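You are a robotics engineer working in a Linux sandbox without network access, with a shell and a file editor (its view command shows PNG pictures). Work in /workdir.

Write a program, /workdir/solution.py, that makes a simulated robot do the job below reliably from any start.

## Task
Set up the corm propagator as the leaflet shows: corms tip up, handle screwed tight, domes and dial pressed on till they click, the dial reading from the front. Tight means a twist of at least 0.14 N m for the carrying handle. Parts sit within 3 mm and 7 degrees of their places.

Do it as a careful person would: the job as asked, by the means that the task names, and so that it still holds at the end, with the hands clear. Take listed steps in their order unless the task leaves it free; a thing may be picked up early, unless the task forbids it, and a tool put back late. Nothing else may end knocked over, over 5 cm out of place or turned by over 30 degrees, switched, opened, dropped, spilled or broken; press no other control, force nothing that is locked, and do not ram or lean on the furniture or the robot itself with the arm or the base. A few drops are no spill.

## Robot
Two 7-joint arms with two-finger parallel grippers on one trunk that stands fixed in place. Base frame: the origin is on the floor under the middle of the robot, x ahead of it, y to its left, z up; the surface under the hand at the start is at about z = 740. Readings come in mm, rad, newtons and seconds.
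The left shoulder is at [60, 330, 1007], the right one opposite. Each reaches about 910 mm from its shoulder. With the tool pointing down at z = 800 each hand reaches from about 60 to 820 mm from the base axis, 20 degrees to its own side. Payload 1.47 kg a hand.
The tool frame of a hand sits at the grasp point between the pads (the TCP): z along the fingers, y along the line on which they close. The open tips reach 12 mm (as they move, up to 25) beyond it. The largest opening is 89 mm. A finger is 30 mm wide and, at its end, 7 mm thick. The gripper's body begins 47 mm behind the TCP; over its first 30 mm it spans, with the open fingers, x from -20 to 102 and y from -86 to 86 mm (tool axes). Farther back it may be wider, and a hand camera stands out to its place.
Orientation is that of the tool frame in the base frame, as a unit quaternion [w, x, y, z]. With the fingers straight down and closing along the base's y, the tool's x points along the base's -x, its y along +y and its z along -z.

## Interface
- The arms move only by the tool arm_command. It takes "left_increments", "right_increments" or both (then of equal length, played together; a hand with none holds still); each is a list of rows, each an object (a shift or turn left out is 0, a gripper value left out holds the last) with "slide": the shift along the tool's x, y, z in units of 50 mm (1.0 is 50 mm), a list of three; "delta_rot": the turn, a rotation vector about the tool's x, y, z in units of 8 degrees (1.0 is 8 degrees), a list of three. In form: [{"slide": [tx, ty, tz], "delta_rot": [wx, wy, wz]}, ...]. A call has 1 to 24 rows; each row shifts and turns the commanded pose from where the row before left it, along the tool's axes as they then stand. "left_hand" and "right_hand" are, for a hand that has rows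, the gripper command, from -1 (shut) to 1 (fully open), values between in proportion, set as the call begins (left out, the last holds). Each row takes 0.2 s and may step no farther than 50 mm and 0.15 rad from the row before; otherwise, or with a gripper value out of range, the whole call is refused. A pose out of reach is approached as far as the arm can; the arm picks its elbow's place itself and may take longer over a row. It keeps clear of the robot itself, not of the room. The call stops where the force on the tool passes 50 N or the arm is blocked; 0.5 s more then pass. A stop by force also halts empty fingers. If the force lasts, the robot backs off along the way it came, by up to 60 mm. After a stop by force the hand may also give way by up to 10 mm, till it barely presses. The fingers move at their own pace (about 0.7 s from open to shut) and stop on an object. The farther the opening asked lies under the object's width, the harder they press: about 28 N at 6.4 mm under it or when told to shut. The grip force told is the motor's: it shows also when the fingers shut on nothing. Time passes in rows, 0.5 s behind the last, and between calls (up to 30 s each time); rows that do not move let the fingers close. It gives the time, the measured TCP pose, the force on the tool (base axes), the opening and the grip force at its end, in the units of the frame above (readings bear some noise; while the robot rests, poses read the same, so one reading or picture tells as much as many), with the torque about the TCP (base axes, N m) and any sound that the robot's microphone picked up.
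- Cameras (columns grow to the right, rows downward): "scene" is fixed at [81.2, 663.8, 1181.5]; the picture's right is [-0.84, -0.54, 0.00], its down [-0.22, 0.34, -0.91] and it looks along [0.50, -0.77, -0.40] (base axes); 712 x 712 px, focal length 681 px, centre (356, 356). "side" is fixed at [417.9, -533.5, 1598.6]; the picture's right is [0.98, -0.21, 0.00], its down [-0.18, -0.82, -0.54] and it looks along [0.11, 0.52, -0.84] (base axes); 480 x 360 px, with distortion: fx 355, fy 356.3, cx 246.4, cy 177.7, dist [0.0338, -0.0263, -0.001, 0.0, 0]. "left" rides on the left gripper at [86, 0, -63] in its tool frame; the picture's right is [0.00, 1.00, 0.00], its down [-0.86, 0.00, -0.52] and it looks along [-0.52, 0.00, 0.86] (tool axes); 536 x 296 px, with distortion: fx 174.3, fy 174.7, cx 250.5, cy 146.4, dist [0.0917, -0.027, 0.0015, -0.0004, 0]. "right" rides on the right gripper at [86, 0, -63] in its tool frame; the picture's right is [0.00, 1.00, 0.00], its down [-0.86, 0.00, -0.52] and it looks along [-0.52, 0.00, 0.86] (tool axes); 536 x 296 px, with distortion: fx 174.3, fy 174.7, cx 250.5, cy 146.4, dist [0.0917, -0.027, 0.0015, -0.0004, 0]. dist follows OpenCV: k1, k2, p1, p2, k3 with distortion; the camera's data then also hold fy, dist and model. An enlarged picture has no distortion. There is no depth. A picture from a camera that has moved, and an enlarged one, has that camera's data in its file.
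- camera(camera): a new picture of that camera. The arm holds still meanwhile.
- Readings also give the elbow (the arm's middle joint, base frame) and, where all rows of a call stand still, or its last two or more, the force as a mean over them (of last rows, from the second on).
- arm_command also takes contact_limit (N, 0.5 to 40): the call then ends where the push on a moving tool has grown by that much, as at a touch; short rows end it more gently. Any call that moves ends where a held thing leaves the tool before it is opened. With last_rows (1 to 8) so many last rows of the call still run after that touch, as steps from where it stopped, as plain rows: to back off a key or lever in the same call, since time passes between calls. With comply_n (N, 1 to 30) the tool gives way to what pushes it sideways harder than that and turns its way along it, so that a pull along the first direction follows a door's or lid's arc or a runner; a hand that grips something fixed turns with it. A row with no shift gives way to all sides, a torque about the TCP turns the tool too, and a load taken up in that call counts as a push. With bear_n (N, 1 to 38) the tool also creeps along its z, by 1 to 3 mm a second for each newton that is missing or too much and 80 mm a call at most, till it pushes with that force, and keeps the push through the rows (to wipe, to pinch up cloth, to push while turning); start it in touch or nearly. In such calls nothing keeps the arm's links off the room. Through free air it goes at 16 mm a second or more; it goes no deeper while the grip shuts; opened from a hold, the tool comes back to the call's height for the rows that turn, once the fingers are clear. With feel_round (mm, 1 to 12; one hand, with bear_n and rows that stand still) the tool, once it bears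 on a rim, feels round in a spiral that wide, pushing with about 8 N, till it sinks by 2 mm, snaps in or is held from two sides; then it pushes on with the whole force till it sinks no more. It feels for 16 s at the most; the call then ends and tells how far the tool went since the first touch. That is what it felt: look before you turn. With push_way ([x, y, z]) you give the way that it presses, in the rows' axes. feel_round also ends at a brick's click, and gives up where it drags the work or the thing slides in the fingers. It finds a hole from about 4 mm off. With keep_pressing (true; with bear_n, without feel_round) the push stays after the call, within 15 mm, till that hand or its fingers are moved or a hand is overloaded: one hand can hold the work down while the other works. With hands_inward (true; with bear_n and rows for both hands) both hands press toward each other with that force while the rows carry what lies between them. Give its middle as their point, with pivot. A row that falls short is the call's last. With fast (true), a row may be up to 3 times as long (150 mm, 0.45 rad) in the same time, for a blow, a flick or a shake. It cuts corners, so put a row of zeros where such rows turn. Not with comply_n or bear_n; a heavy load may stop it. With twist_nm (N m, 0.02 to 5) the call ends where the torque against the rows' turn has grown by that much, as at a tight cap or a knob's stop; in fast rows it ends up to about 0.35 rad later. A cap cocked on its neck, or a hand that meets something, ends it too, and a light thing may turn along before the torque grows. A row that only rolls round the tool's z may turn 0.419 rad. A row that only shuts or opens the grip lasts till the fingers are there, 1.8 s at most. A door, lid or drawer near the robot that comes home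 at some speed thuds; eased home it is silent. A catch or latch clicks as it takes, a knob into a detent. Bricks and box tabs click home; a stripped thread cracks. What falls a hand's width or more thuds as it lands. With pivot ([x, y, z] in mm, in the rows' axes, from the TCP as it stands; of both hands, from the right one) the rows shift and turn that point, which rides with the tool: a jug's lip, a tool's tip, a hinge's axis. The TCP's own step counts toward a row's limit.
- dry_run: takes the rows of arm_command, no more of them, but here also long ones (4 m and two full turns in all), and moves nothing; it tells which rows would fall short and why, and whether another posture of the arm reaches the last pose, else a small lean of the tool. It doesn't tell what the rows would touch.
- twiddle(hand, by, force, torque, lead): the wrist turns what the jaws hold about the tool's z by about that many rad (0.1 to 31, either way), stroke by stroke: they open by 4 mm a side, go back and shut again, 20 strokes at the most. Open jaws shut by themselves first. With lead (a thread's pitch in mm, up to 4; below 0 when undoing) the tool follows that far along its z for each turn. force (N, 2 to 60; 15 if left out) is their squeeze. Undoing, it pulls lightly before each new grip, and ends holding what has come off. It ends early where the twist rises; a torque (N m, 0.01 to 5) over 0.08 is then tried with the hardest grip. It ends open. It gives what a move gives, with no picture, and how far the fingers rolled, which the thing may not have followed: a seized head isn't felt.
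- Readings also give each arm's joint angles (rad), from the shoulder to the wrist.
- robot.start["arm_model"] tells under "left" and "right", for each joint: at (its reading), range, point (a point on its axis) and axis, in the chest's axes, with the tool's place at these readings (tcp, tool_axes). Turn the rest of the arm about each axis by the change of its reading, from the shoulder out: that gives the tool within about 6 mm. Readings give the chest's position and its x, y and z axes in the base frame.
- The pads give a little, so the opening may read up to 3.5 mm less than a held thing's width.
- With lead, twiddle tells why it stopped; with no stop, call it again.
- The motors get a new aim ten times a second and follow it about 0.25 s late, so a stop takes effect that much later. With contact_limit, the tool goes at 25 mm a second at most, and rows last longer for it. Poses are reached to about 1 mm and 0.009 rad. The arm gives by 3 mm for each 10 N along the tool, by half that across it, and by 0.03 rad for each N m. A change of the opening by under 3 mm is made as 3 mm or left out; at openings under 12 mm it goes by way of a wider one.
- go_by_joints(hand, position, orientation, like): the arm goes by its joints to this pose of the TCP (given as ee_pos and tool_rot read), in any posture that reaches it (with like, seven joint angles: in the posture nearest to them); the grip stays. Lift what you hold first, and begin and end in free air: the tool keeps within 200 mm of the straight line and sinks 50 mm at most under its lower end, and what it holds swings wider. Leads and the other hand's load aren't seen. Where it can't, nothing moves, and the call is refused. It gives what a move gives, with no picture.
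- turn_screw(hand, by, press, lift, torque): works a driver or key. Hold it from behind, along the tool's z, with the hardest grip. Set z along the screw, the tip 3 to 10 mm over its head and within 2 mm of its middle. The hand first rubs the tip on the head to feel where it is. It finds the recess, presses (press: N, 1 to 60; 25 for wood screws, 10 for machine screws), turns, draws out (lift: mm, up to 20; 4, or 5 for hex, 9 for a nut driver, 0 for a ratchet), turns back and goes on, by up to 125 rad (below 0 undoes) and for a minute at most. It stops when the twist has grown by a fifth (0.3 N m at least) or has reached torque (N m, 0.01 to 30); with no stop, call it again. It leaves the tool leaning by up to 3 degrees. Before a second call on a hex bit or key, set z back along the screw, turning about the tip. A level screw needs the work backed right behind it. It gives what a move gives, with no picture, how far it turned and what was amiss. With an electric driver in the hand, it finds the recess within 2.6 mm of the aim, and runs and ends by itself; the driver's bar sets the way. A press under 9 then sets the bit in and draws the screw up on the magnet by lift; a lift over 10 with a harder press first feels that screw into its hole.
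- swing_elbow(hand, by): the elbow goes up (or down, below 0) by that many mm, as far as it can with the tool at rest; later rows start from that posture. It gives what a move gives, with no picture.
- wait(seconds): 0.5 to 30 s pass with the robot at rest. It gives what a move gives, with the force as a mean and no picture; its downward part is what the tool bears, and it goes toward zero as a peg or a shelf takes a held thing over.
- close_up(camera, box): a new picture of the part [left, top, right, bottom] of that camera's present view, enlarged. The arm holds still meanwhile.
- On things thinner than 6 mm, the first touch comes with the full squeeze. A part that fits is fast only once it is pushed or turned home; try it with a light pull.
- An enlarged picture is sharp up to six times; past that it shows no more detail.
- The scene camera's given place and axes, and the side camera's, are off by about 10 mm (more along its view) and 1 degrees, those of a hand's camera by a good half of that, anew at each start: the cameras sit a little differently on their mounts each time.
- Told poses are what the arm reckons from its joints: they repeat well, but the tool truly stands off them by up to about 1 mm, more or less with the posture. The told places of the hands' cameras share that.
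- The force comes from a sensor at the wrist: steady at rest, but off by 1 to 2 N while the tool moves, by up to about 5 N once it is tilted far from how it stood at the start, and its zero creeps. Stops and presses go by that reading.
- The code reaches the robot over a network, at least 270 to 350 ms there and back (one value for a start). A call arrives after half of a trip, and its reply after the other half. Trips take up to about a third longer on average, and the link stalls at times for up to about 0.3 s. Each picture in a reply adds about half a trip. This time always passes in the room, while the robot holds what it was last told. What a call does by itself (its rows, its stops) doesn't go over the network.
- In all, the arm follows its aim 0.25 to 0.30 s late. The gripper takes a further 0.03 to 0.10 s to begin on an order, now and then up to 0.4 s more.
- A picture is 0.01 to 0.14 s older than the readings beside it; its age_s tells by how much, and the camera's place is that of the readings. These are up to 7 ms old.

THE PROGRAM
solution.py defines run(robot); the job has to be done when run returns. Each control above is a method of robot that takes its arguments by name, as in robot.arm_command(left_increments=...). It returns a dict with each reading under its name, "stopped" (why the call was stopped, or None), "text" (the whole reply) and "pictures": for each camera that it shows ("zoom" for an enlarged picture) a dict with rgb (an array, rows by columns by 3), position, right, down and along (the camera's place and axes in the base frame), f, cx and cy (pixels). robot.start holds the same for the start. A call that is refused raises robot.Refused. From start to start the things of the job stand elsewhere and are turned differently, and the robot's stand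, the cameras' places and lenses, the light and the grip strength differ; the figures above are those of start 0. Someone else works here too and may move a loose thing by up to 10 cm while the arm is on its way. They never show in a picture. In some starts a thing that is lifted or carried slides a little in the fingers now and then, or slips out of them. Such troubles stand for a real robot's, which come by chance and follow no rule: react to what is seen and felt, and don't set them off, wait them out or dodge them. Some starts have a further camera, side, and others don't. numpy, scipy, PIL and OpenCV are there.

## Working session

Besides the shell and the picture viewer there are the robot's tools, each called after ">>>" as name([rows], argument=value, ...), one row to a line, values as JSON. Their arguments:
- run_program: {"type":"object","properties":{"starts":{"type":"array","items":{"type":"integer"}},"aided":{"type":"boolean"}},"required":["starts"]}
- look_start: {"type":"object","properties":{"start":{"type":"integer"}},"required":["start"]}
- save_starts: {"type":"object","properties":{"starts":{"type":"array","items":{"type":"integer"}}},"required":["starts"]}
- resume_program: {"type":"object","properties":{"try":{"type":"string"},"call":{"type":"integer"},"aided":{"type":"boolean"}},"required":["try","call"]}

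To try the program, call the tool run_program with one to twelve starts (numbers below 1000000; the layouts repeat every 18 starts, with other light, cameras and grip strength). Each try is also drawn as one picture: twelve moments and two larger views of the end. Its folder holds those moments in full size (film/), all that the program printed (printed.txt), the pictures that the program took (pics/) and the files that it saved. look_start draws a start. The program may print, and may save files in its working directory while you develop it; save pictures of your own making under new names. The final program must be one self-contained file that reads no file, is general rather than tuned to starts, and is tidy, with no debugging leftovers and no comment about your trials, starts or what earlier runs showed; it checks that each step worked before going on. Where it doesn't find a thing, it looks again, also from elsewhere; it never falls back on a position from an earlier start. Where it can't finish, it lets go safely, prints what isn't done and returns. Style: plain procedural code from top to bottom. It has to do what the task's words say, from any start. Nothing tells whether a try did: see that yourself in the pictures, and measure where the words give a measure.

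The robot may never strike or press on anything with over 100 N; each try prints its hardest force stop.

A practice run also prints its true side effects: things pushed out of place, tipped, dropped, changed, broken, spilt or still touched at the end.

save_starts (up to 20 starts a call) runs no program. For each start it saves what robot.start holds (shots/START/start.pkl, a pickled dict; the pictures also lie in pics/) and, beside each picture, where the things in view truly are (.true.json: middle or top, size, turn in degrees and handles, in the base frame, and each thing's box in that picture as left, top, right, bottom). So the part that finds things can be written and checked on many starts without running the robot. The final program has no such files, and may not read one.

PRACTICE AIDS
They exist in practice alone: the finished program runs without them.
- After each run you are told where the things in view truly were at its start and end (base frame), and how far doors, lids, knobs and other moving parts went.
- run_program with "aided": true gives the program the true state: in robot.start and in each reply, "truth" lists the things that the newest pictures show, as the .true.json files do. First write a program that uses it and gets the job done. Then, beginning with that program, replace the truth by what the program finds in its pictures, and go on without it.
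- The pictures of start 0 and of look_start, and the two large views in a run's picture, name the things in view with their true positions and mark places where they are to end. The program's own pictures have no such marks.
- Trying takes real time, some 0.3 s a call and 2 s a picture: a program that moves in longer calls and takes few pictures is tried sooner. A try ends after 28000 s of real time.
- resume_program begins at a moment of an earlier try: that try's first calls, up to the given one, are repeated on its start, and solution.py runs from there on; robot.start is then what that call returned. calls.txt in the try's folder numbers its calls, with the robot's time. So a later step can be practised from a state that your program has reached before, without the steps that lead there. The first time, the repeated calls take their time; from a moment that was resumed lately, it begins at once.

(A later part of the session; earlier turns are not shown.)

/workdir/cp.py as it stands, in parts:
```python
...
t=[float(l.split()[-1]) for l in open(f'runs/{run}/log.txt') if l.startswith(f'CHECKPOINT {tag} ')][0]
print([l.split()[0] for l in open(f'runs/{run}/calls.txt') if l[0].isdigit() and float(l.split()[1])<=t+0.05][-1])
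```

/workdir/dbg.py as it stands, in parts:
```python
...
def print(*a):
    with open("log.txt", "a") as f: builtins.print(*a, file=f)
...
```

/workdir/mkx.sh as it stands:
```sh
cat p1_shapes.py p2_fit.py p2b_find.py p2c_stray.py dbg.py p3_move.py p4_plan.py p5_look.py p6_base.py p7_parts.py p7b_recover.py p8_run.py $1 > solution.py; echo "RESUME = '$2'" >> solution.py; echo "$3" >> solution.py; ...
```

>>> run_program(starts=[68,69,70,71,72,73,74,75,76,77])

```text
start 68: the program ran to its end; ended at 1658 s after 731 calls; force stops 0; side effects: none; picture: runs/051_start68/film.png
truly, at the start (base frame, mm): propagator base middle [619.0, -29.0, 756.0], turned 79.0 degrees; green cup middle [567.0, 319.0, 762.0], turned -86.0 degrees; dark corm middle [473.0, 345.0, 761.0], turned -86.0 degrees; black corm label middle [460.0, -235.0, 769.0], turned -90.0 degrees; green cup middle [565.0, 252.0, 762.0], turned 89.0 degrees; pale corm middle [477.0, 293.0, 761.0], turned -86.0 degrees; white corm label middle [503.0, -235.0, 769.0], turned -90.0 degrees; green cup middle [650.0, 325.0, 762.0], turned -86.0 degrees; dark corm middle [485.0, 189.0, 761.0], turned -86.0 degrees; black corm label middle [460.0, -300.0, 769.0], turned -90.0 degrees; green cup middle [680.0, 187.0, 762.0], turned 28.0 degrees; pale corm middle [481.0, 241.0, 761.0], turned -86.0 degrees; white corm label middle [503.0, -300.0, 769.0], turned -90.0 degrees; clear dome middle [564.0, -275.0, 770.0], turned -123.0 degrees; clear dome middle [577.0, -355.0, 770.0], turned -90.0 degrees; clear dome middle [660.0, -265.0, 770.0], turned -90.0 degrees
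truly, at the end (base frame, mm): propagator base middle [538.0, -6.0, 756.0], turned -91.0 degrees; green cup middle [596.0, 38.0, 774.0], turned 83.0 degrees; dark corm middle [512.0, 39.0, 798.0], turned -54.0 degrees; black corm label middle [460.0, -235.0, 769.0], turned -90.0 degrees; green cup middle [512.0, -50.0, 774.0], turned 119.0 degrees; pale corm middle [595.0, -51.0, 798.0], turned 4.0 degrees; white corm label middle [503.0, -235.0, 769.0], turned -90.0 degrees; green cup middle [595.0, -51.0, 774.0], turned 4.0 degrees; dark corm middle [596.0, 39.0, 798.0], turned -157.0 degrees; black corm label middle [595.0, 93.0, 781.0], turned -91.0 degrees; green cup middle [512.0, 40.0, 774.0], turned -71.0 degrees; pale corm middle [512.0, -50.0, 798.0], turned -86.0 degrees; white corm label middle [593.0, -107.0, 781.0], turned -91.0 degrees; clear dome middle [595.0, -51.0, 812.0], turned -114.0 degrees; clear dome middle [512.0, 40.0, 812.0], turned -70.0 degrees; clear dome middle [596.0, 38.0, 812.0], turned -61.0 degrees
Stopped: a white label has gone astray and wasn't found
Not done: white label, black label, white label

start 69: the program ran to its end; ended at 1249 s after 582 calls; force stops 0; side effects: none; picture: runs/051_start69/film.png
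truly, at the start (base frame, mm): propagator base middle [646.0, -34.0, 756.0], turned -93.0 degrees; green cup middle [625.0, 310.0, 762.0], turned -85.0 degrees; dark corm middle [531.0, 335.0, 761.0], turned -85.0 degrees; black corm label middle [510.0, -235.0, 769.0], turned -90.0 degrees; green cup middle [633.0, 220.0, 762.0], turned -85.0 degrees; pale corm middle [536.0, 283.0, 761.0], turned -85.0 degrees; white corm label middle [553.0, -235.0, 769.0], turned -90.0 degrees; green cup middle [708.0, 317.0, 762.0], turned -85.0 degrees; dark corm middle [545.0, 179.0, 761.0], turned -85.0 degrees; black corm label middle [510.0, -300.0, 769.0], turned -90.0 degrees; green cup middle [720.0, 186.0, 762.0], turned 118.0 degrees; pale corm middle [540.0, 231.0, 761.0], turned -85.0 degrees; white corm label middle [553.0, -300.0, 769.0], turned -90.0 degrees; clear dome middle [627.0, -265.0, 770.0], turned -90.0 degrees; clear dome middle [627.0, -355.0, 770.0], turned -90.0 degrees; clear dome middle [710.0, -265.0, 770.0], turned -90.0 degrees
truly, at the end (base frame, mm): propagator base middle [563.0, -11.0, 756.0], turned -92.0 degrees; green cup middle [535.0, -54.0, 774.0], turned -67.0 degrees; dark corm middle [539.0, 35.0, 798.0], turned -66.0 degrees; black corm label middle [539.0, 90.0, 781.0], turned -92.0 degrees; green cup middle [619.0, -57.0, 774.0], turned 23.0 degrees; pale corm middle [619.0, -57.0, 798.0], turned 12.0 degrees; white corm label middle [532.0, -109.0, 781.0], turned -92.0 degrees; green cup middle [622.0, 33.0, 774.0], turned 112.0 degrees; dark corm middle [622.0, 32.0, 798.0], turned 63.0 degrees; black corm label middle [623.0, 88.0, 781.0], turned -92.0 degrees; green cup middle [539.0, 36.0, 774.0], turned 86.0 degrees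; pale corm middle [535.0, -53.0, 798.0], turned -88.0 degrees; white corm label middle [615.0, -112.0, 781.0], turned -92.0 degrees; clear dome middle [619.0, -57.0, 812.0], turned -83.0 degrees; clear dome middle [539.0, 36.0, 812.0], turned -71.0 degrees; clear dome middle [622.0, 33.0, 812.0], turned -63.0 degrees
All parts are fitted.

start 70: the program ran to its end; ended at 1695 s after 821 calls; force stops 0; side effects: none; picture: runs/051_start70/film.png
truly, at the start (base frame, mm): propagator base middle [612.0, -25.0, 756.0], turned -88.0 degrees; green cup middle [576.0, 303.0, 762.0], turned -90.0 degrees; dark corm middle [484.0, 335.0, 761.0], turned -90.0 degrees; black corm label middle [460.0, -235.0, 769.0], turned -90.0 degrees; green cup middle [577.0, 213.0, 762.0], turned -90.0 degrees; pale corm middle [484.0, 283.0, 761.0], turned -90.0 degrees; white corm label middle [503.0, -235.0, 769.0], turned -90.0 degrees; green cup middle [659.0, 303.0, 762.0], turned -90.0 degrees; dark corm middle [485.0, 179.0, 761.0], turned -90.0 degrees; black corm label middle [460.0, -300.0, 769.0], turned -90.0 degrees; green cup middle [646.0, 193.0, 762.0], turned 27.0 degrees; pale corm middle [485.0, 231.0, 761.0], turned -90.0 degrees; white corm label middle [503.0, -300.0, 769.0], turned -90.0 degrees; clear dome middle [579.0, -254.0, 770.0], turned 77.0 degrees; clear dome middle [595.0, -344.0, 770.0], turned 97.0 degrees; clear dome middle [660.0, -265.0, 770.0], turned -90.0 degrees
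truly, at the end (base frame, mm): propagator base middle [542.0, -5.0, 756.0], turned -91.0 degrees; green cup middle [514.0, -49.0, 774.0], turned -70.0 degrees; dark corm middle [516.0, 40.0, 798.0], turned -61.0 degrees; black corm label middle [517.0, 96.0, 781.0], turned -92.0 degrees; green cup middle [598.0, -51.0, 774.0], turned 20.0 degrees; pale corm middle [597.0, -52.0, 798.0], turned -10.0 degrees; white corm label middle [513.0, -104.0, 781.0], turned -91.0 degrees; green cup middle [600.0, 39.0, 774.0], turned -170.0 degrees; dark corm middle [601.0, 39.0, 798.0], turned -153.0 degrees; black corm label middle [601.0, 93.0, 781.0], turned -92.0 degrees; green cup middle [516.0, 41.0, 774.0], turned 95.0 degrees; pale corm middle [514.0, -49.0, 798.0], turned -81.0 degrees; white corm label middle [595.0, -107.0, 781.0], turned -91.0 degrees; clear dome middle [598.0, -51.0, 812.0], turned 89.0 degrees; clear dome middle [516.0, 41.0, 812.0], turned 115.0 degrees; clear dome middle [600.0, 39.0, 812.0], turned -63.0 degrees
All parts are fitted.

start 71: the program ran to its end; ended at 1309 s after 597 calls; force stops 0; side effects: none; picture: runs/051_start71/film.png
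truly, at the start (base frame, mm): propagator base middle [578.0, 69.0, 756.0], turned -177.0 degrees; green cup middle [559.0, 408.0, 762.0], turned -85.0 degrees; dark corm middle [465.0, 433.0, 761.0], turned -85.0 degrees; black corm label middle [460.0, -135.0, 769.0], turned -90.0 degrees; green cup middle [567.0, 318.0, 762.0], turned -85.0 degrees; pale corm middle [469.0, 381.0, 761.0], turned -85.0 degrees; white corm label middle [503.0, -135.0, 769.0], turned -90.0 degrees; green cup middle [642.0, 415.0, 762.0], turned -85.0 degrees; dark corm middle [478.0, 278.0, 761.0], turned -85.0 degrees; black corm label middle [460.0, -200.0, 769.0], turned -90.0 degrees; green cup middle [658.0, 289.0, 762.0], turned -114.0 degrees; pale corm middle [474.0, 329.0, 761.0], turned -85.0 degrees; white corm label middle [503.0, -200.0, 769.0], turned -90.0 degrees; clear dome middle [577.0, -165.0, 770.0], turned -90.0 degrees; clear dome middle [577.0, -255.0, 770.0], turned -90.0 degrees; clear dome middle [660.0, -165.0, 770.0], turned -90.0 degrees
truly, at the end (base frame, mm): propagator base middle [539.0, 47.0, 756.0], turned -90.0 degrees; green cup middle [596.0, 3.0, 774.0], turned 4.0 degrees; dark corm middle [596.0, 92.0, 798.0], turned 46.0 degrees; black corm label middle [597.0, 147.0, 781.0], turned -90.0 degrees; green cup middle [597.0, 93.0, 774.0], turned 114.0 degrees; pale corm middle [512.0, 2.0, 798.0], turned -135.0 degrees; white corm label middle [595.0, -53.0, 781.0], turned -90.0 degrees; green cup middle [512.0, 2.0, 774.0], turned -75.0 degrees; dark corm middle [513.0, 93.0, 798.0], turned -55.0 degrees; black corm label middle [511.0, 148.0, 781.0], turned -90.0 degrees; green cup middle [512.0, 93.0, 774.0], turned -54.0 degrees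; pale corm middle [596.0, 4.0, 798.0], turned -5.0 degrees; white corm label middle [510.0, -52.0, 781.0], turned -90.0 degrees; clear dome middle [512.0, 93.0, 812.0], turned -90.0 degrees; clear dome middle [512.0, 2.0, 812.0], turned -60.0 degrees; clear dome middle [597.0, 93.0, 812.0], turned -70.0 degrees
All parts are fitted.

start 72: the program ran to its end; ended at 1285 s after 585 calls; force stops 0; side effects: none; picture: runs/051_start72/film.png
truly, at the start (base frame, mm): propagator base middle [578.0, -25.0, 756.0], turned 28.0 degrees; green cup middle [578.0, 317.0, 762.0], turned -90.0 degrees; dark corm middle [487.0, 350.0, 761.0], turned -90.0 degrees; black corm label middle [460.0, -235.0, 769.0], turned -90.0 degrees; green cup middle [578.0, 227.0, 762.0], turned -90.0 degrees; pale corm middle [486.0, 298.0, 761.0], turned -90.0 degrees; white corm label middle [503.0, -235.0, 769.0], turned -90.0 degrees; green cup middle [661.0, 316.0, 762.0], turned -90.0 degrees; dark corm middle [486.0, 194.0, 761.0], turned -90.0 degrees; black corm label middle [460.0, -300.0, 769.0], turned -90.0 degrees; green cup middle [684.0, 238.0, 762.0], turned -108.0 degrees; pale corm middle [486.0, 246.0, 761.0], turned -90.0 degrees; white corm label middle [503.0, -300.0, 769.0], turned -90.0 degrees; clear dome middle [577.0, -265.0, 770.0], turned -90.0 degrees; clear dome middle [577.0, -355.0, 770.0], turned -90.0 degrees; clear dome middle [675.0, -248.0, 770.0], turned -169.0 degrees
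truly, at the end (base frame, mm): propagator base middle [533.0, -4.0, 756.0], turned -92.0 degrees; green cup middle [592.0, 39.0, 774.0], turned 108.0 degrees; dark corm middle [508.0, 42.0, 798.0], turned -62.0 degrees; black corm label middle [508.0, 97.0, 781.0], turned -92.0 degrees; green cup middle [589.0, -50.0, 774.0], turned 9.0 degrees; pale corm middle [506.0, -49.0, 798.0], turned -141.0 degrees; white corm label middle [504.0, -104.0, 781.0], turned -91.0 degrees; green cup middle [506.0, -49.0, 774.0], turned -81.0 degrees; dark corm middle [593.0, 39.0, 798.0], turned 158.0 degrees; black corm label middle [593.0, 94.0, 781.0], turned -92.0 degrees; green cup middle [508.0, 42.0, 774.0], turned 150.0 degrees; pale corm middle [590.0, -50.0, 798.0], turned 0.0 degrees; white corm label middle [589.0, -105.0, 781.0], turned -91.0 degrees; clear dome middle [592.0, 39.0, 812.0], turned -62.0 degrees; clear dome middle [589.0, -50.0, 812.0], turned -71.0 degrees; clear dome middle [506.0, -49.0, 812.0], turned -150.0 degrees
All parts are fitted.

start 73: the program ran to its end; ended at 1342 s after 613 calls; force stops 0; side effects: none; picture: runs/051_start73/film.png
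truly, at the start (base frame, mm): propagator base middle [544.0, 86.0, 756.0], turned 82.0 degrees; green cup middle [527.0, 415.0, 762.0], turned -90.0 degrees; dark corm middle [435.0, 448.0, 761.0], turned -90.0 degrees; black corm label middle [410.0, -135.0, 769.0], turned -90.0 degrees; green cup middle [527.0, 325.0, 762.0], turned -90.0 degrees; pale corm middle [435.0, 396.0, 761.0], turned -90.0 degrees; white corm label middle [453.0, -135.0, 769.0], turned -90.0 degrees; green cup middle [610.0, 415.0, 762.0], turned -90.0 degrees; dark corm middle [435.0, 292.0, 761.0], turned -90.0 degrees; black corm label middle [410.0, -200.0, 769.0], turned -90.0 degrees; green cup middle [620.0, 346.0, 762.0], turned 5.0 degrees; pale corm middle [435.0, 344.0, 761.0], turned -90.0 degrees; white corm label middle [453.0, -200.0, 769.0], turned -90.0 degrees; clear dome middle [523.0, -181.0, 770.0], turned -69.0 degrees; clear dome middle [527.0, -255.0, 770.0], turned -90.0 degrees; clear dome middle [605.0, -156.0, 770.0], turned -15.0 degrees
truly, at the end (base frame, mm): propagator base middle [525.0, 48.0, 756.0], turned -90.0 degrees; green cup middle [583.0, 4.0, 774.0], turned 1.0 degrees; dark corm middle [583.0, 94.0, 798.0], turned -80.0 degrees; black corm label middle [582.0, 148.0, 781.0], turned -90.0 degrees; green cup middle [584.0, 93.0, 774.0], turned 109.0 degrees; pale corm middle [499.0, 4.0, 798.0], turned -131.0 degrees; white corm label middle [581.0, -51.0, 781.0], turned -90.0 degrees; green cup middle [499.0, 4.0, 774.0], turned 10.0 degrees; dark corm middle [499.0, 94.0, 798.0], turned -52.0 degrees; black corm label middle [500.0, 148.0, 781.0], turned -90.0 degrees; green cup middle [499.0, 94.0, 774.0], turned -26.0 degrees;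 pale corm middle [583.0, 5.0, 798.0], turned -10.0 degrees; white corm label middle [497.0, -51.0, 781.0], turned -90.0 degrees; clear dome middle [583.0, 4.0, 812.0], turned -71.0 degrees; clear dome middle [499.0, 94.0, 812.0], turned -85.0 degrees; clear dome middle [584.0, 93.0, 812.0], turned 1.0 degrees
All parts are fitted.

start 74: the program ran to its end; ended at 1267 s after 592 calls; force stops 0; side effects: none; picture: runs/051_start74/film.png
truly, at the start (base frame, mm): propagator base middle [602.0, 18.0, 756.0], turned -92.0 degrees; green cup middle [561.0, 369.0, 762.0], turned -93.0 degrees; dark corm middle [471.0, 407.0, 761.0], turned -93.0 degrees; black corm label middle [460.0, -185.0, 769.0], turned -90.0 degrees; green cup middle [574.0, 245.0, 762.0], turned 79.0 degrees; pale corm middle [468.0, 355.0, 761.0], turned -93.0 degrees; white corm label middle [503.0, -185.0, 769.0], turned -90.0 degrees; green cup middle [644.0, 365.0, 762.0], turned -93.0 degrees; dark corm middle [463.0, 251.0, 761.0], turned -93.0 degrees; black corm label middle [460.0, -250.0, 769.0], turned -90.0 degrees; green cup middle [648.0, 224.0, 762.0], turned 101.0 degrees; pale corm middle [466.0, 303.0, 761.0], turned -93.0 degrees; white corm label middle [503.0, -250.0, 769.0], turned -90.0 degrees; clear dome middle [577.0, -215.0, 770.0], turned -90.0 degrees; clear dome middle [577.0, -305.0, 770.0], turned -90.0 degrees; clear dome middle [660.0, -215.0, 770.0], turned -90.0 degrees
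truly, at the end (base frame, mm): propagator base middle [542.0, 1.0, 756.0], turned -90.0 degrees; green cup middle [599.0, -43.0, 774.0], turned -2.0 degrees; dark corm middle [516.0, 46.0, 798.0], turned -62.0 degrees; black corm label middle [516.0, 101.0, 781.0], turned -90.0 degrees; green cup middle [515.0, -44.0, 774.0], turned 110.0 degrees; pale corm middle [599.0, -42.0, 798.0], turned -12.0 degrees; white corm label middle [597.0, -100.0, 781.0], turned -90.0 degrees; green cup middle [599.0, 46.0, 774.0], turned 107.0 degrees; dark corm middle [599.0, 46.0, 798.0], turned 76.0 degrees; black corm label middle [600.0, 101.0, 781.0], turned -90.0 degrees; green cup middle [515.0, 47.0, 774.0], turned 171.0 degrees; pale corm middle [515.0, -44.0, 798.0], turned -132.0 degrees; white corm label middle [514.0, -99.0, 781.0], turned -90.0 degrees; clear dome middle [515.0, 47.0, 812.0], turned -81.0 degrees; clear dome middle [515.0, -44.0, 812.0], turned -59.0 degrees; clear dome middle [599.0, 46.0, 812.0], turned -60.0 degrees
All parts are fitted.

start 75: the program ran to its end; ended at 1340 s after 599 calls; force stops 0; side effects: none; picture: runs/051_start75/film.png
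truly, at the start (base frame, mm): propagator base middle [627.0, -72.0, 756.0], turned 98.0 degrees; green cup middle [613.0, 276.0, 762.0], turned -82.0 degrees; dark corm middle [518.0, 295.0, 761.0], turned -82.0 degrees; black corm label middle [510.0, -285.0, 769.0], turned -90.0 degrees; green cup middle [643.0, 146.0, 762.0], turned -57.0 degrees; pale corm middle [525.0, 244.0, 761.0], turned -82.0 degrees; white corm label middle [553.0, -285.0, 769.0], turned -90.0 degrees; green cup middle [696.0, 288.0, 762.0], turned -82.0 degrees; dark corm middle [540.0, 141.0, 761.0], turned -82.0 degrees; black corm label middle [510.0, -350.0, 769.0], turned -90.0 degrees; green cup middle [708.0, 199.0, 762.0], turned -82.0 degrees; pale corm middle [533.0, 193.0, 761.0], turned -82.0 degrees; white corm label middle [553.0, -350.0, 769.0], turned -90.0 degrees; clear dome middle [632.0, -333.0, 770.0], turned 8.0 degrees; clear dome middle [627.0, -405.0, 770.0], turned -90.0 degrees; clear dome middle [710.0, -315.0, 770.0], turned -90.0 degrees
truly, at the end (base frame, mm): propagator base middle [561.0, -46.0, 756.0], turned -91.0 degrees; green cup middle [620.0, -2.0, 774.0], turned 128.0 degrees; dark corm middle [536.0, 1.0, 798.0], turned -54.0 degrees; black corm label middle [535.0, 55.0, 781.0], turned -91.0 degrees; green cup middle [618.0, -91.0, 774.0], turned -19.0 degrees; pale corm middle [534.0, -90.0, 798.0], turned -86.0 degrees; white corm label middle [532.0, -146.0, 781.0], turned -90.0 degrees; green cup middle [536.0, 0.0, 774.0], turned -23.0 degrees; dark corm middle [619.0, -2.0, 798.0], turned -132.0 degrees; black corm label middle [620.0, 53.0, 781.0], turned -91.0 degrees; green cup middle [534.0, -90.0, 774.0], turned -54.0 degrees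; pale corm middle [618.0, -91.0, 798.0], turned 36.0 degrees; white corm label middle [618.0, -146.0, 781.0], turned -91.0 degrees; clear dome middle [536.0, 0.0, 812.0], turned 27.0 degrees; clear dome middle [618.0, -91.0, 812.0], turned -62.0 degrees; clear dome middle [620.0, -2.0, 812.0], turned -60.0 degrees
All parts are fitted.

start 76: the program ran to its end; ended at 1335 s after 593 calls; force stops 0; side effects: none; picture: runs/051_start76/film.png
truly, at the start (base frame, mm): propagator base middle [740.0, -29.0, 756.0], turned -90.0 degrees; green cup middle [674.0, 311.0, 762.0], turned -87.0 degrees; dark corm middle [581.0, 338.0, 761.0], turned -87.0 degrees; black corm label middle [560.0, -235.0, 769.0], turned -90.0 degrees; green cup middle [679.0, 221.0, 762.0], turned -87.0 degrees; pale corm middle [584.0, 286.0, 761.0], turned -87.0 degrees; white corm label middle [603.0, -235.0, 769.0], turned -90.0 degrees; green cup middle [757.0, 315.0, 762.0], turned -87.0 degrees; dark corm middle [590.0, 183.0, 761.0], turned -87.0 degrees; black corm label middle [560.0, -300.0, 769.0], turned -90.0 degrees; green cup middle [762.0, 226.0, 762.0], turned -87.0 degrees; pale corm middle [587.0, 235.0, 761.0], turned -87.0 degrees; white corm label middle [603.0, -300.0, 769.0], turned -90.0 degrees; clear dome middle [677.0, -265.0, 770.0], turned -90.0 degrees; clear dome middle [677.0, -355.0, 770.0], turned -90.0 degrees; clear dome middle [760.0, -265.0, 770.0], turned -90.0 degrees
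truly, at the end (base frame, mm): propagator base middle [599.0, -2.0, 756.0], turned -91.0 degrees; green cup middle [658.0, 41.0, 774.0], turned 112.0 degrees; dark corm middle [657.0, 41.0, 798.0], turned 42.0 degrees; black corm label middle [576.0, 99.0, 781.0], turned -91.0 degrees; green cup middle [656.0, -48.0, 774.0], turned 21.0 degrees; pale corm middle [573.0, -47.0, 798.0], turned -137.0 degrees; white corm label middle [570.0, -102.0, 781.0], turned -91.0 degrees; green cup middle [572.0, -47.0, 774.0], turned -68.0 degrees; dark corm middle [573.0, 44.0, 798.0], turned -58.0 degrees; black corm label middle [659.0, 96.0, 781.0], turned -91.0 degrees; green cup middle [574.0, 43.0, 774.0], turned 172.0 degrees; pale corm middle [656.0, -47.0, 798.0], turned 31.0 degrees; white corm label middle [653.0, -103.0, 781.0], turned -91.0 degrees; clear dome middle [656.0, -48.0, 812.0], turned -82.0 degrees; clear dome middle [574.0, 43.0, 812.0], turned -68.0 degrees; clear dome middle [658.0, 41.0, 812.0], turned -62.0 degrees
All parts are fitted.

start 77: the program ran to its end; ended at 1304 s after 608 calls; force stops 0; side effects: none; picture: runs/051_start77/film.png
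truly, at the start (base frame, mm): propagator base middle [676.0, 135.0, 756.0], turned -84.0 degrees; green cup middle [677.0, 465.0, 762.0], turned -90.0 degrees; dark corm middle [585.0, 498.0, 761.0], turned -90.0 degrees; black corm label middle [560.0, -85.0, 769.0], turned -90.0 degrees; green cup middle [677.0, 375.0, 762.0], turned -90.0 degrees; pale corm middle [585.0, 446.0, 761.0], turned -90.0 degrees; white corm label middle [603.0, -85.0, 769.0], turned -90.0 degrees; green cup middle [760.0, 465.0, 762.0], turned -90.0 degrees; dark corm middle [585.0, 342.0, 761.0], turned -90.0 degrees; black corm label middle [560.0, -150.0, 769.0], turned -90.0 degrees; green cup middle [781.0, 325.0, 762.0], turned -28.0 degrees; pale corm middle [585.0, 394.0, 761.0], turned -90.0 degrees; white corm label middle [603.0, -150.0, 769.0], turned -90.0 degrees; clear dome middle [685.0, -103.0, 770.0], turned -77.0 degrees; clear dome middle [677.0, -205.0, 770.0], turned -90.0 degrees; clear dome middle [760.0, -115.0, 770.0], turned -90.0 degrees
truly, at the end (base frame, mm): propagator base middle [569.0, 99.0, 756.0], turned -90.0 degrees; green cup middle [626.0, 145.0, 774.0], turned 101.0 degrees; dark corm middle [542.0, 144.0, 798.0], turned -60.0 degrees; black corm label middle [625.0, 199.0, 781.0], turned -90.0 degrees; green cup middle [626.0, 55.0, 774.0], turned 10.0 degrees; pale corm middle [626.0, 55.0, 798.0], turned -20.0 degrees; white corm label middle [626.0, -1.0, 781.0], turned -90.0 degrees; green cup middle [542.0, 55.0, 774.0], turned -49.0 degrees; dark corm middle [626.0, 144.0, 798.0], turned 70.0 degrees; black corm label middle [542.0, 199.0, 781.0], turned -90.0 degrees; green cup middle [542.0, 145.0, 774.0], turned -129.0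 degrees; pale corm middle [542.0, 55.0, 798.0], turned -138.0 degrees; white corm label middle [541.0, 0.0, 781.0], turned -90.0 degrees; clear dome middle [626.0, 55.0, 812.0], turned -77.0 degrees; clear dome middle [626.0, 145.0, 812.0], turned -178.0 degrees; clear dome middle [542.0, 55.0, 812.0], turned -69.0 degrees
All parts are fitted.
```

```bash
cd /workdir && cp solution.py final_051.py; ls runs/051_start68 runs/051_start68/pics | head -20; ls runs/051_start68/pics/*.png | wc -l; grep -n "" runs/051_start68/calls.txt | sed -n '535,600p' | cut -c1-200
```

```text
runs/051_start68:
calls.txt
film
film.png
pics
printed.txt
solution.py

runs/051_start68/pics:
000_left.json
000_left.png
000_right.json
000_right.png
000_scene.json
000_scene.png
000_side.json
000_side.png
009_zoom.json
009_zoom.png
012_zoom.json
140
535:535 1210.4 s close_up
536:536 1212.3 s arm_command
537:537 1215.2 s go_by_joints
538:538 1216.8 s arm_command
539:539 1218.5 s arm_command
540:540 1219.0 s close_up
541:541 1240.8 s arm_command
542:542 1243.7 s go_by_joints
543:543 1245.3 s arm_command
544:544 1247.0 s arm_command
545:545 1247.4 s close_up
546:546 1249.8 s arm_command
547:547 1251.3 s arm_command
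548:548 1251.7 s close_up
549:549 1253.4 s arm_command
550:550 1256.6 s go_by_joints
551:551 1258.1 s arm_command
552:552 1259.7 s arm_command
553:553 1260.1 s close_up
554:554 1266.2 s arm_command
555:555 1269.0 s go_by_joints
556:556 1270.5 s arm_command
557:557 1272.0 s arm_command
558:558 1272.4 s close_up
559:559 1274.1 s arm_command
560:560 1275.8 s go_by_joints
561:561 1277.3 s arm_command
562:562 1279.1 s arm_command
563:563 1279.5 s close_up
564:564 1281.3 s arm_command
565:565 1284.1 s go_by_joints
566:566 1285.7 s arm_command
567:567 1287.5 s arm_command
568:568 1287.9 s close_up
569:569 1294.2 s arm_command
570:570 1296.9 s go_by_joints
571:571 1298.4 s arm_command
572:572 1299.9 s arm_command
573:573 1300.3 s close_up
574:574 1302.0 s arm_command
575:575 1304.0 s go_by_joints
576:576 1305.5 s arm_command
577:577 1307.3 s arm_command
578:578 1307.8 s close_up
579:579 1309.7 s arm_command
580:580 1312.7 s go_by_joints
581:581 1314.2 s arm_command
582:582 1316.0 s arm_command
583:583 1316.3 s close_up
584:584 1338.2 s arm_command
585:585 1340.9 s go_by_joints
586:586 1342.5 s arm_command
587:587 1344.9 s go_by_joints
588:588 1346.4 s arm_command
589:589 1347.9 s arm_command
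590:590 1348.3 s close_up
591:591 1350.1 s arm_command
592:592 1351.6 s go_by_joints
593:593 1353.1 s arm_command
594:594 1354.9 s arm_command
595:595 1355.3 s close_up
596:596 1357.2 s arm_command
597:597 1359.9 s go_by_joints
598:598 1361.4 s arm_command
599:599 1363.2 s arm_command
600:600 1363.6 s close_up
```

View /workdir/runs/051_start68/film.png

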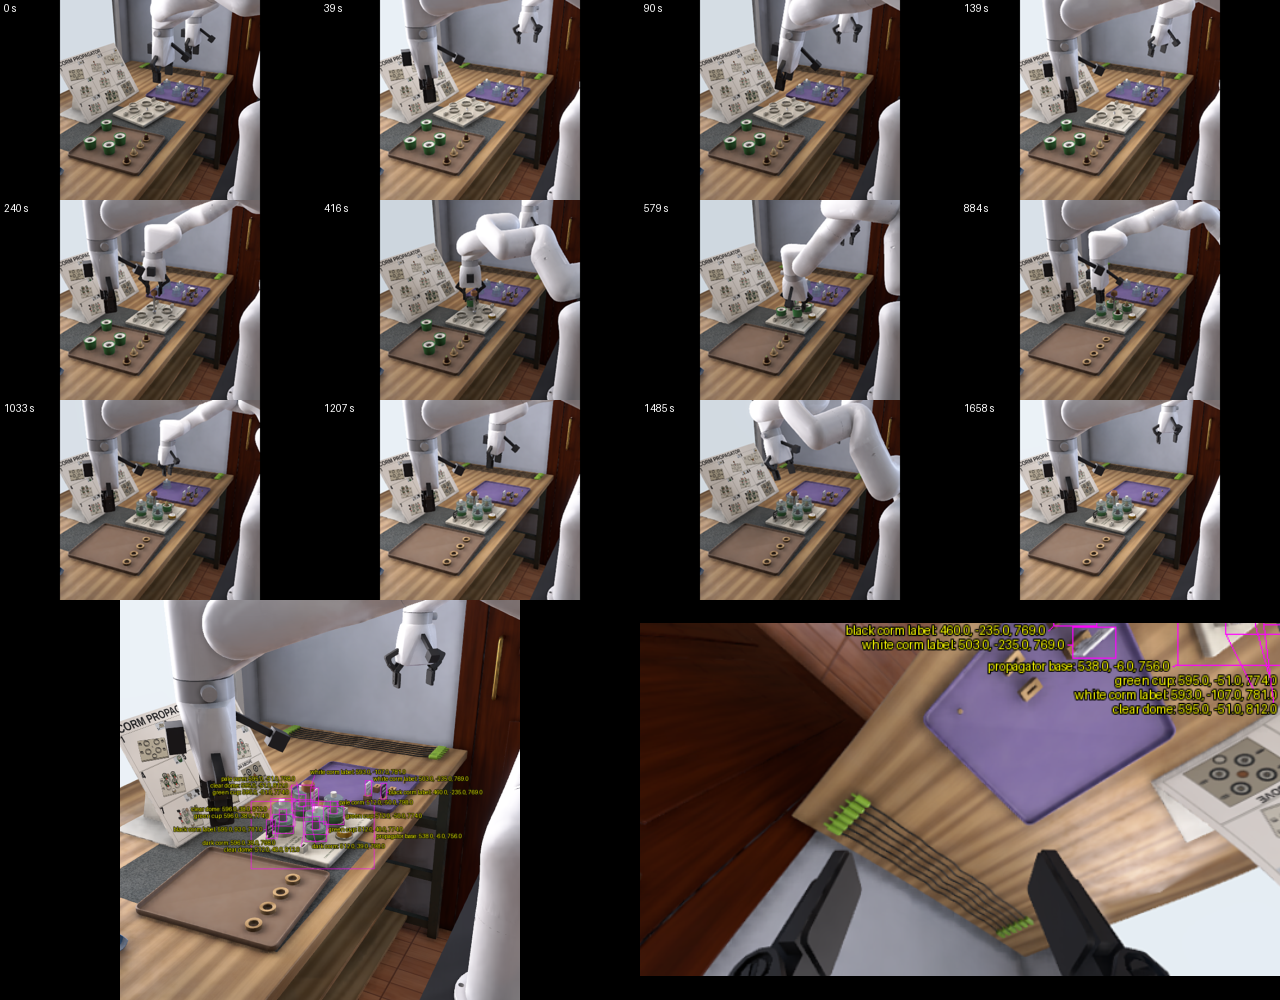

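```bash
cd /workdir && grep -n "" runs/051_start68/calls.txt | sed -n '500,536p' | cut -c1-60 | tr '\n' ';'; ls runs/051_start68/pics/*.png | sed 's/.*\///' | tr '\n' ' '; cat mont.py | head -20
```

```text
500:500 1145.0 s arm_command;501:501 1145.3 s close_up;502:502 1148.5 s go_by_joints;503:503 1150.1 s arm_command;504:504 1152.6 s arm_command;505:505 1153.0 s close_up;506:506 1156.6 s arm_command;507:507 1158.1 s arm_command;508:508 1159.7 s arm_command;509:509 1162.6 s arm_command;510:510 1164.3 s arm_command;511:511 1166.5 s arm_command;512:512 1168.5 s arm_command;513:513 1172.5 s arm_command;514:514 1174.6 s arm_command;515:515 1175.0 s close_up;516:516 1176.5 s close_up;517:517 1178.6 s arm_command;518:518 1180.3 s arm_command;519:519 1181.9 s arm_command;520:520 1183.4 s arm_command;521:521 1188.0 s arm_command;522:522 1189.5 s arm_command;523:523 1191.2 s arm_command;524:524 1193.3 s arm_command;525:525 1193.8 s close_up;526:526 1196.6 s arm_command;527:527 1199.3 s go_by_joints;528:528 1200.9 s arm_command;529:529 1202.4 s arm_command;530:530 1202.8 s close_up;531:531 1204.5 s arm_command;532:532 1206.8 s go_by_joints;533:533 1208.4 s arm_command;534:534 1210.1 s arm_command;535:535 1210.4 s close_up;536:536 1212.3 s arm_command;000_left.png 000_right.png 000_scene.png 000_side.png 009_zoom.png 012_zoom.png 014_zoom.png 018_zoom.png 023_zoom.png 030_zoom.png 033_zoom.png 035_zoom.png 039_zoom.png 044_zoom.png 048_zoom.png 055_zoom.png 063_zoom.png 079_zoom.png 083_zoom.png 086_zoom.png 099_zoom.png 100_zoom.png 119_zoom.png 123_zoom.png 126_zoom.png 139_zoom.png 140_zoom.png 151_zoom.png 157_zoom.png 162_zoom.png 176_zoom.png 177_zoom.png 189_zoom.png 193_zoom.png 197_zoom.png 209_zoom.png 210_zoom.png 218_zoom.png 223_zoom.png 226_zoom.png 237_zoom.png 238_zoom.png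 245_zoom.png 249_zoom.png 254_zoom.png 266_zoom.png 267_zoom.png 276_zoom.png 280_zoom.png 284_zoom.png 297_zoom.png 298_zoom.png 309_zoom.png 313_zoom.png 320_zoom.png 329_zoom.png 330_zoom.png 339_zoom.png 345_zoom.png 348_zoom.png 358_zoom.png 359_zoom.png 367_zoom.png 371_zoom.png 374_zoom.png 384_zoom.png 385_zoom.png 393_zoom.png 399_zoom.png 404_zoom.png 414_zoom.png 415_zoom.png 425_zoom.png 429_zoom.png 432_zoom.png 444_zoom.png 445_zoom.png 456_zoom.png 460_zoom.png 463_zoom.png 475_zoom.png 476_zoom.png 487_zoom.png 491_zoom.png 495_zoom.png 505_zoom.png 506_zoom.png 518_zoom.png 522_zoom.png 527_zoom.png 539_zoom.png 540_zoom.png 549_zoom.png 554_zoom.png 558_zoom.png 568_zoom.png 569_zoom.png 578_zoom.png 583_zoom.png 589_zoom.png 594_zoom.png 599_zoom.png 602_zoom.png 607_zoom.png 613_zoom.png 618_zoom.png 623_zoom.png 628_zoom.png 633_zoom.png 638_zoom.png 646_zoom.png 651_zoom.png 656_zoom.png 663_zoom.png 666_zoom.png 671_zoom.png 676_zoom.png 680_zoom.png 685_zoom.png 692_zoom.png 695_zoom.png 700_zoom.png 706_zoom.png 709_zoom.png 714_zoom.png 719_zoom.png 722_zoom.png 727_zoom.png 732_zoom.png 735_zoom.png 740_zoom.png 748_zoom.png 754_zoom.png 759_zoom.png 765_zoom.png 768_zoom.png 773_zoom.png 779_zoom.png 782_zoom.png 788_zoom.png import sys, numpy as np, cv2
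def mont(files,out,cols,scale=1.0):
    ims=[cv2.imread(f) for f in files]
    ims=[cv2.resize(i,None,fx=scale,fy=scale,interpolation=cv2.INTER_AREA if scale<1 else cv2.INTER_CUBIC) for i in ims]
    h=max(i.shape[0] for i in ims); w=max(i.shape[1] for i in ims)
    rows=(len(ims)+cols-1)//cols
    M=np.zeros((rows*h,cols*w,3),np.uint8)
    for k,i in enumerate(ims):
        r,c=divmod(k,cols); M[r*h:r*h+i.shape[0],c*w:c*w+i.shape[1]]=i
    cv2.imwrite(out,M)
if __name__=='__main__':
    mont(sys.argv[4:],sys.argv[1],int(sys.argv[2]),float(sys.argv[3]))
```

```bash
cd /workdir && cat > pm.py <<'E'
import sys,glob,cv2,numpy as np
run=sys.argv[1]; first,count,cols=map(int,sys.argv[2:5]); scale=float(sys.argv[5])
calls=[int(l.split()[0]) for l in open(f'runs/{run}/calls.txt') if l[0].isdigit() and 'close_up' in l]
pics=sorted(glob.glob(f'runs/{run}/pics/*_zoom.png'),key=lambda f:int(f.split('/')[-1].split('_')[0]))
sel=[(c,p) for c,p in zip(calls,pics) if c>=first][:count]
ims=[]
for c,p in sel:
    i=cv2.imread(p)[::-1,::-1].copy(); i=cv2.resize(i,None,fx=scale,fy=scale,interpolation=cv2.INTER_CUBIC); cv2.putText(i,str(c),(4,18),0,0.6,(255,255,0),2); ims.append(i)
print(sel)
h=max(i.shape[0] for i in ims); w=max(i.shape[1] for i in ims); rows=(len(ims)+cols-1)//cols
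M=np.zeros((rows*h,cols*w,3),np.uint8)
for k,i in enumerate(ims):
    r,c=divmod(k,cols); M[r*h:r*h+i.shape[0],c*w:c*w+i.shape[1]]=i
cv2.imwrite('v/s.png',M)
E
python3 pm.py 051_start68 505 10 2 1.2 | cut -c1-300
```

```text
[(505, 'runs/051_start68/pics/558_zoom.png'), (515, 'runs/051_start68/pics/568_zoom.png'), (516, 'runs/051_start68/pics/569_zoom.png'), (525, 'runs/051_start68/pics/578_zoom.png'), (530, 'runs/051_start68/pics/583_zoom.png'), (535, 'runs/051_start68/pics/589_zoom.png'), (540, 'runs/051_start68/pics/
```

View /workdir/v/s.png

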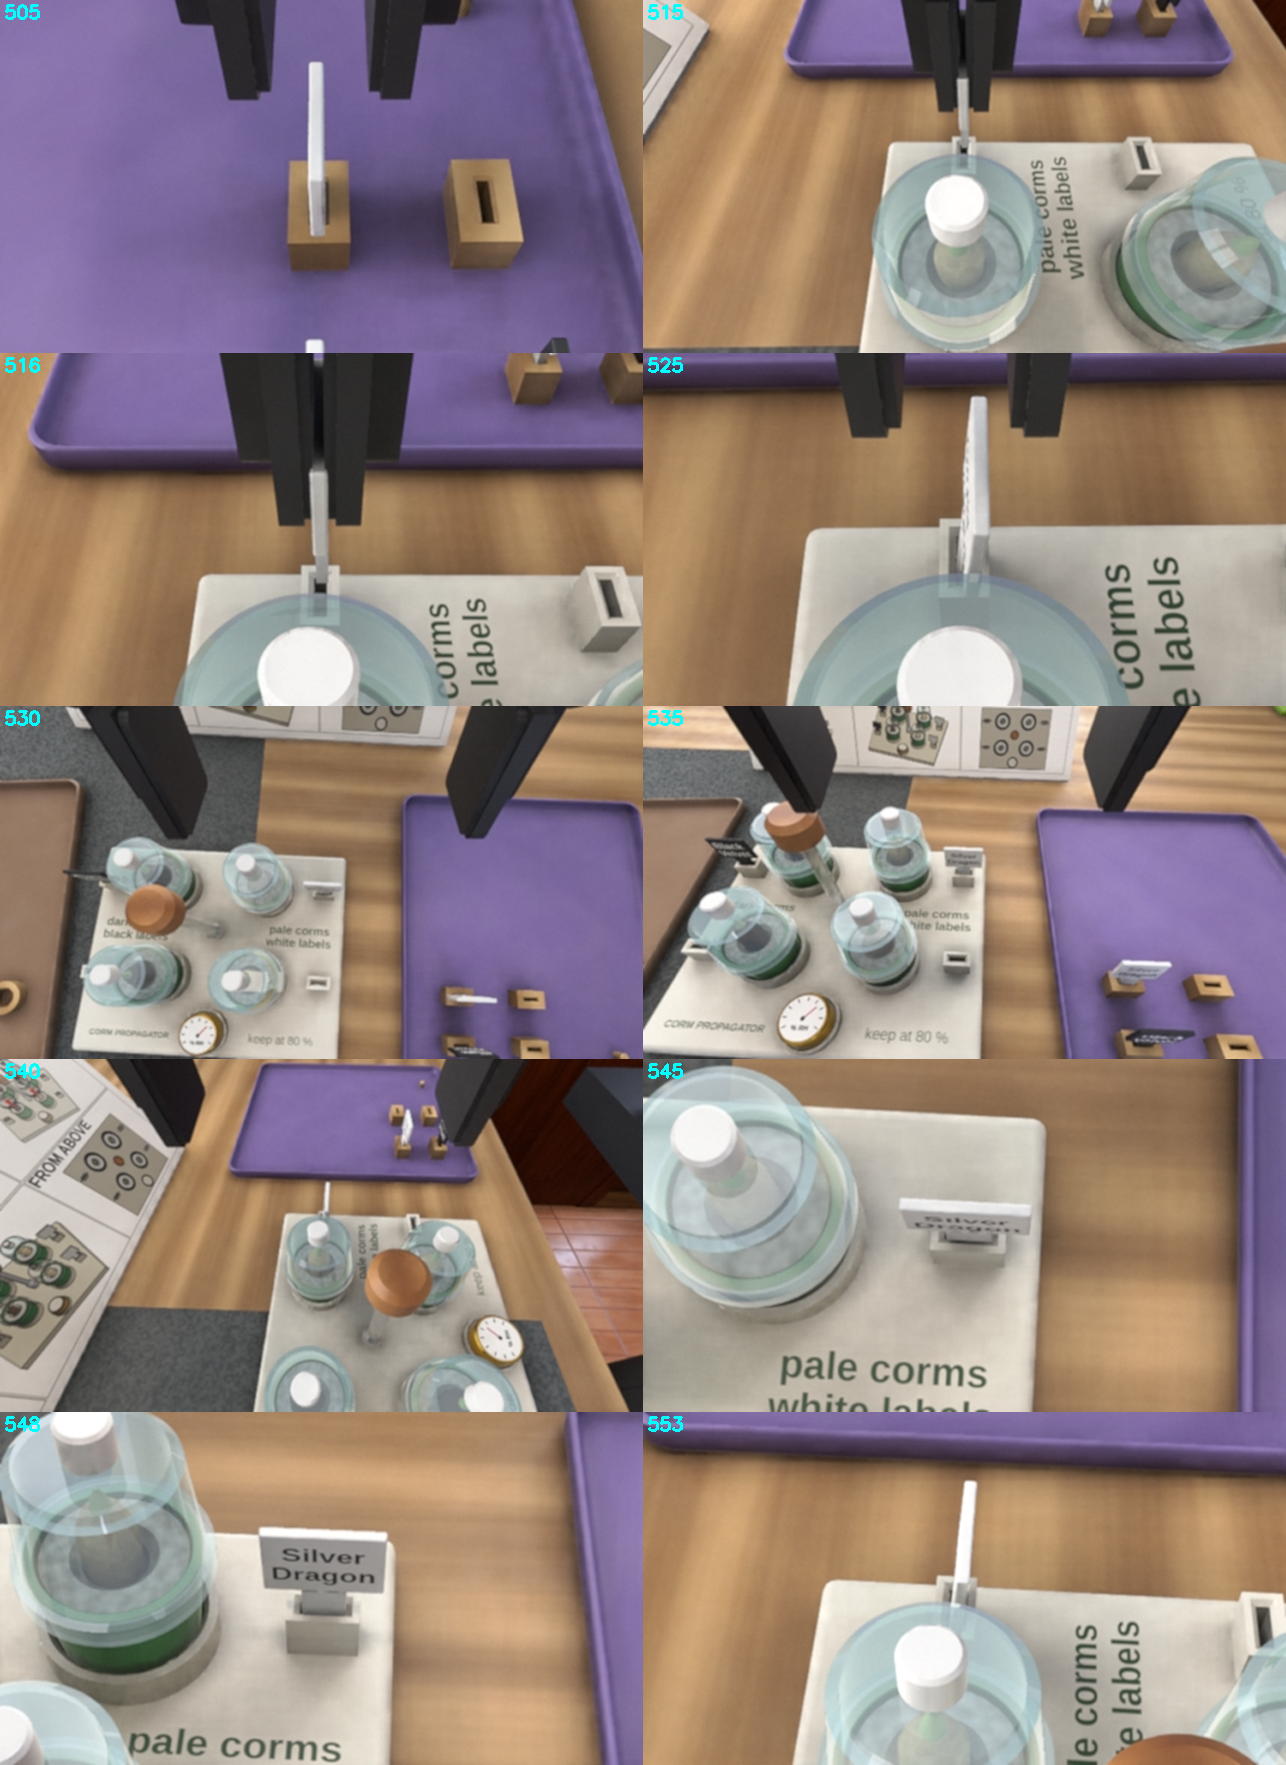

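```bash
cd /workdir && sh mkx.sh x0.py "" "STOP=17" && echo ok
```

```text
ok
```

>>> run_program(starts=[68])

```text
start 68: the program ran to its end; ended at 1854 s after 808 calls; force stops 0; side effects: none; picture: runs/052_start68/film.png
truly, at the start (base frame, mm): propagator base middle [619.0, -29.0, 756.0], turned 79.0 degrees; green cup middle [567.0, 319.0, 762.0], turned -86.0 degrees; dark corm middle [473.0, 345.0, 761.0], turned -86.0 degrees; black corm label middle [460.0, -235.0, 769.0], turned -90.0 degrees; green cup middle [565.0, 252.0, 762.0], turned 89.0 degrees; pale corm middle [477.0, 293.0, 761.0], turned -86.0 degrees; white corm label middle [503.0, -235.0, 769.0], turned -90.0 degrees; green cup middle [650.0, 325.0, 762.0], turned -86.0 degrees; dark corm middle [485.0, 189.0, 761.0], turned -86.0 degrees; black corm label middle [460.0, -300.0, 769.0], turned -90.0 degrees; green cup middle [680.0, 187.0, 762.0], turned 28.0 degrees; pale corm middle [481.0, 241.0, 761.0], turned -86.0 degrees; white corm label middle [503.0, -300.0, 769.0], turned -90.0 degrees; clear dome middle [564.0, -275.0, 770.0], turned -123.0 degrees; clear dome middle [577.0, -355.0, 770.0], turned -90.0 degrees; clear dome middle [660.0, -265.0, 770.0], turned -90.0 degrees
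truly, at the end (base frame, mm): propagator base middle [549.0, 2.0, 756.0], turned -85.0 degrees; green cup middle [601.0, 51.0, 774.0], turned 89.0 degrees; dark corm middle [518.0, 44.0, 798.0], turned -49.0 degrees; black corm label middle [543.0, -165.0, 782.0], turned -89.0 degrees; green cup middle [526.0, -44.0, 774.0], turned 124.0 degrees; pale corm middle [609.0, -38.0, 798.0], turned 9.0 degrees; white corm label middle [586.0, -164.0, 782.0], turned -89.0 degrees; green cup middle [609.0, -38.0, 774.0], turned 9.0 degrees; dark corm middle [602.0, 51.0, 798.0], turned 158.0 degrees; black corm label middle [595.0, 106.0, 781.0], turned -85.0 degrees; green cup middle [518.0, 44.0, 774.0], turned -66.0 degrees; pale corm middle [527.0, -44.0, 798.0], turned -81.0 degrees; white corm label middle [614.0, -93.0, 781.0], turned -85.0 degrees; clear dome middle [609.0, -38.0, 812.0], turned -108.0 degrees; clear dome middle [518.0, 44.0, 812.0], turned -64.0 degrees; clear dome middle [601.0, 51.0, 812.0], turned -55.0 degrees
```

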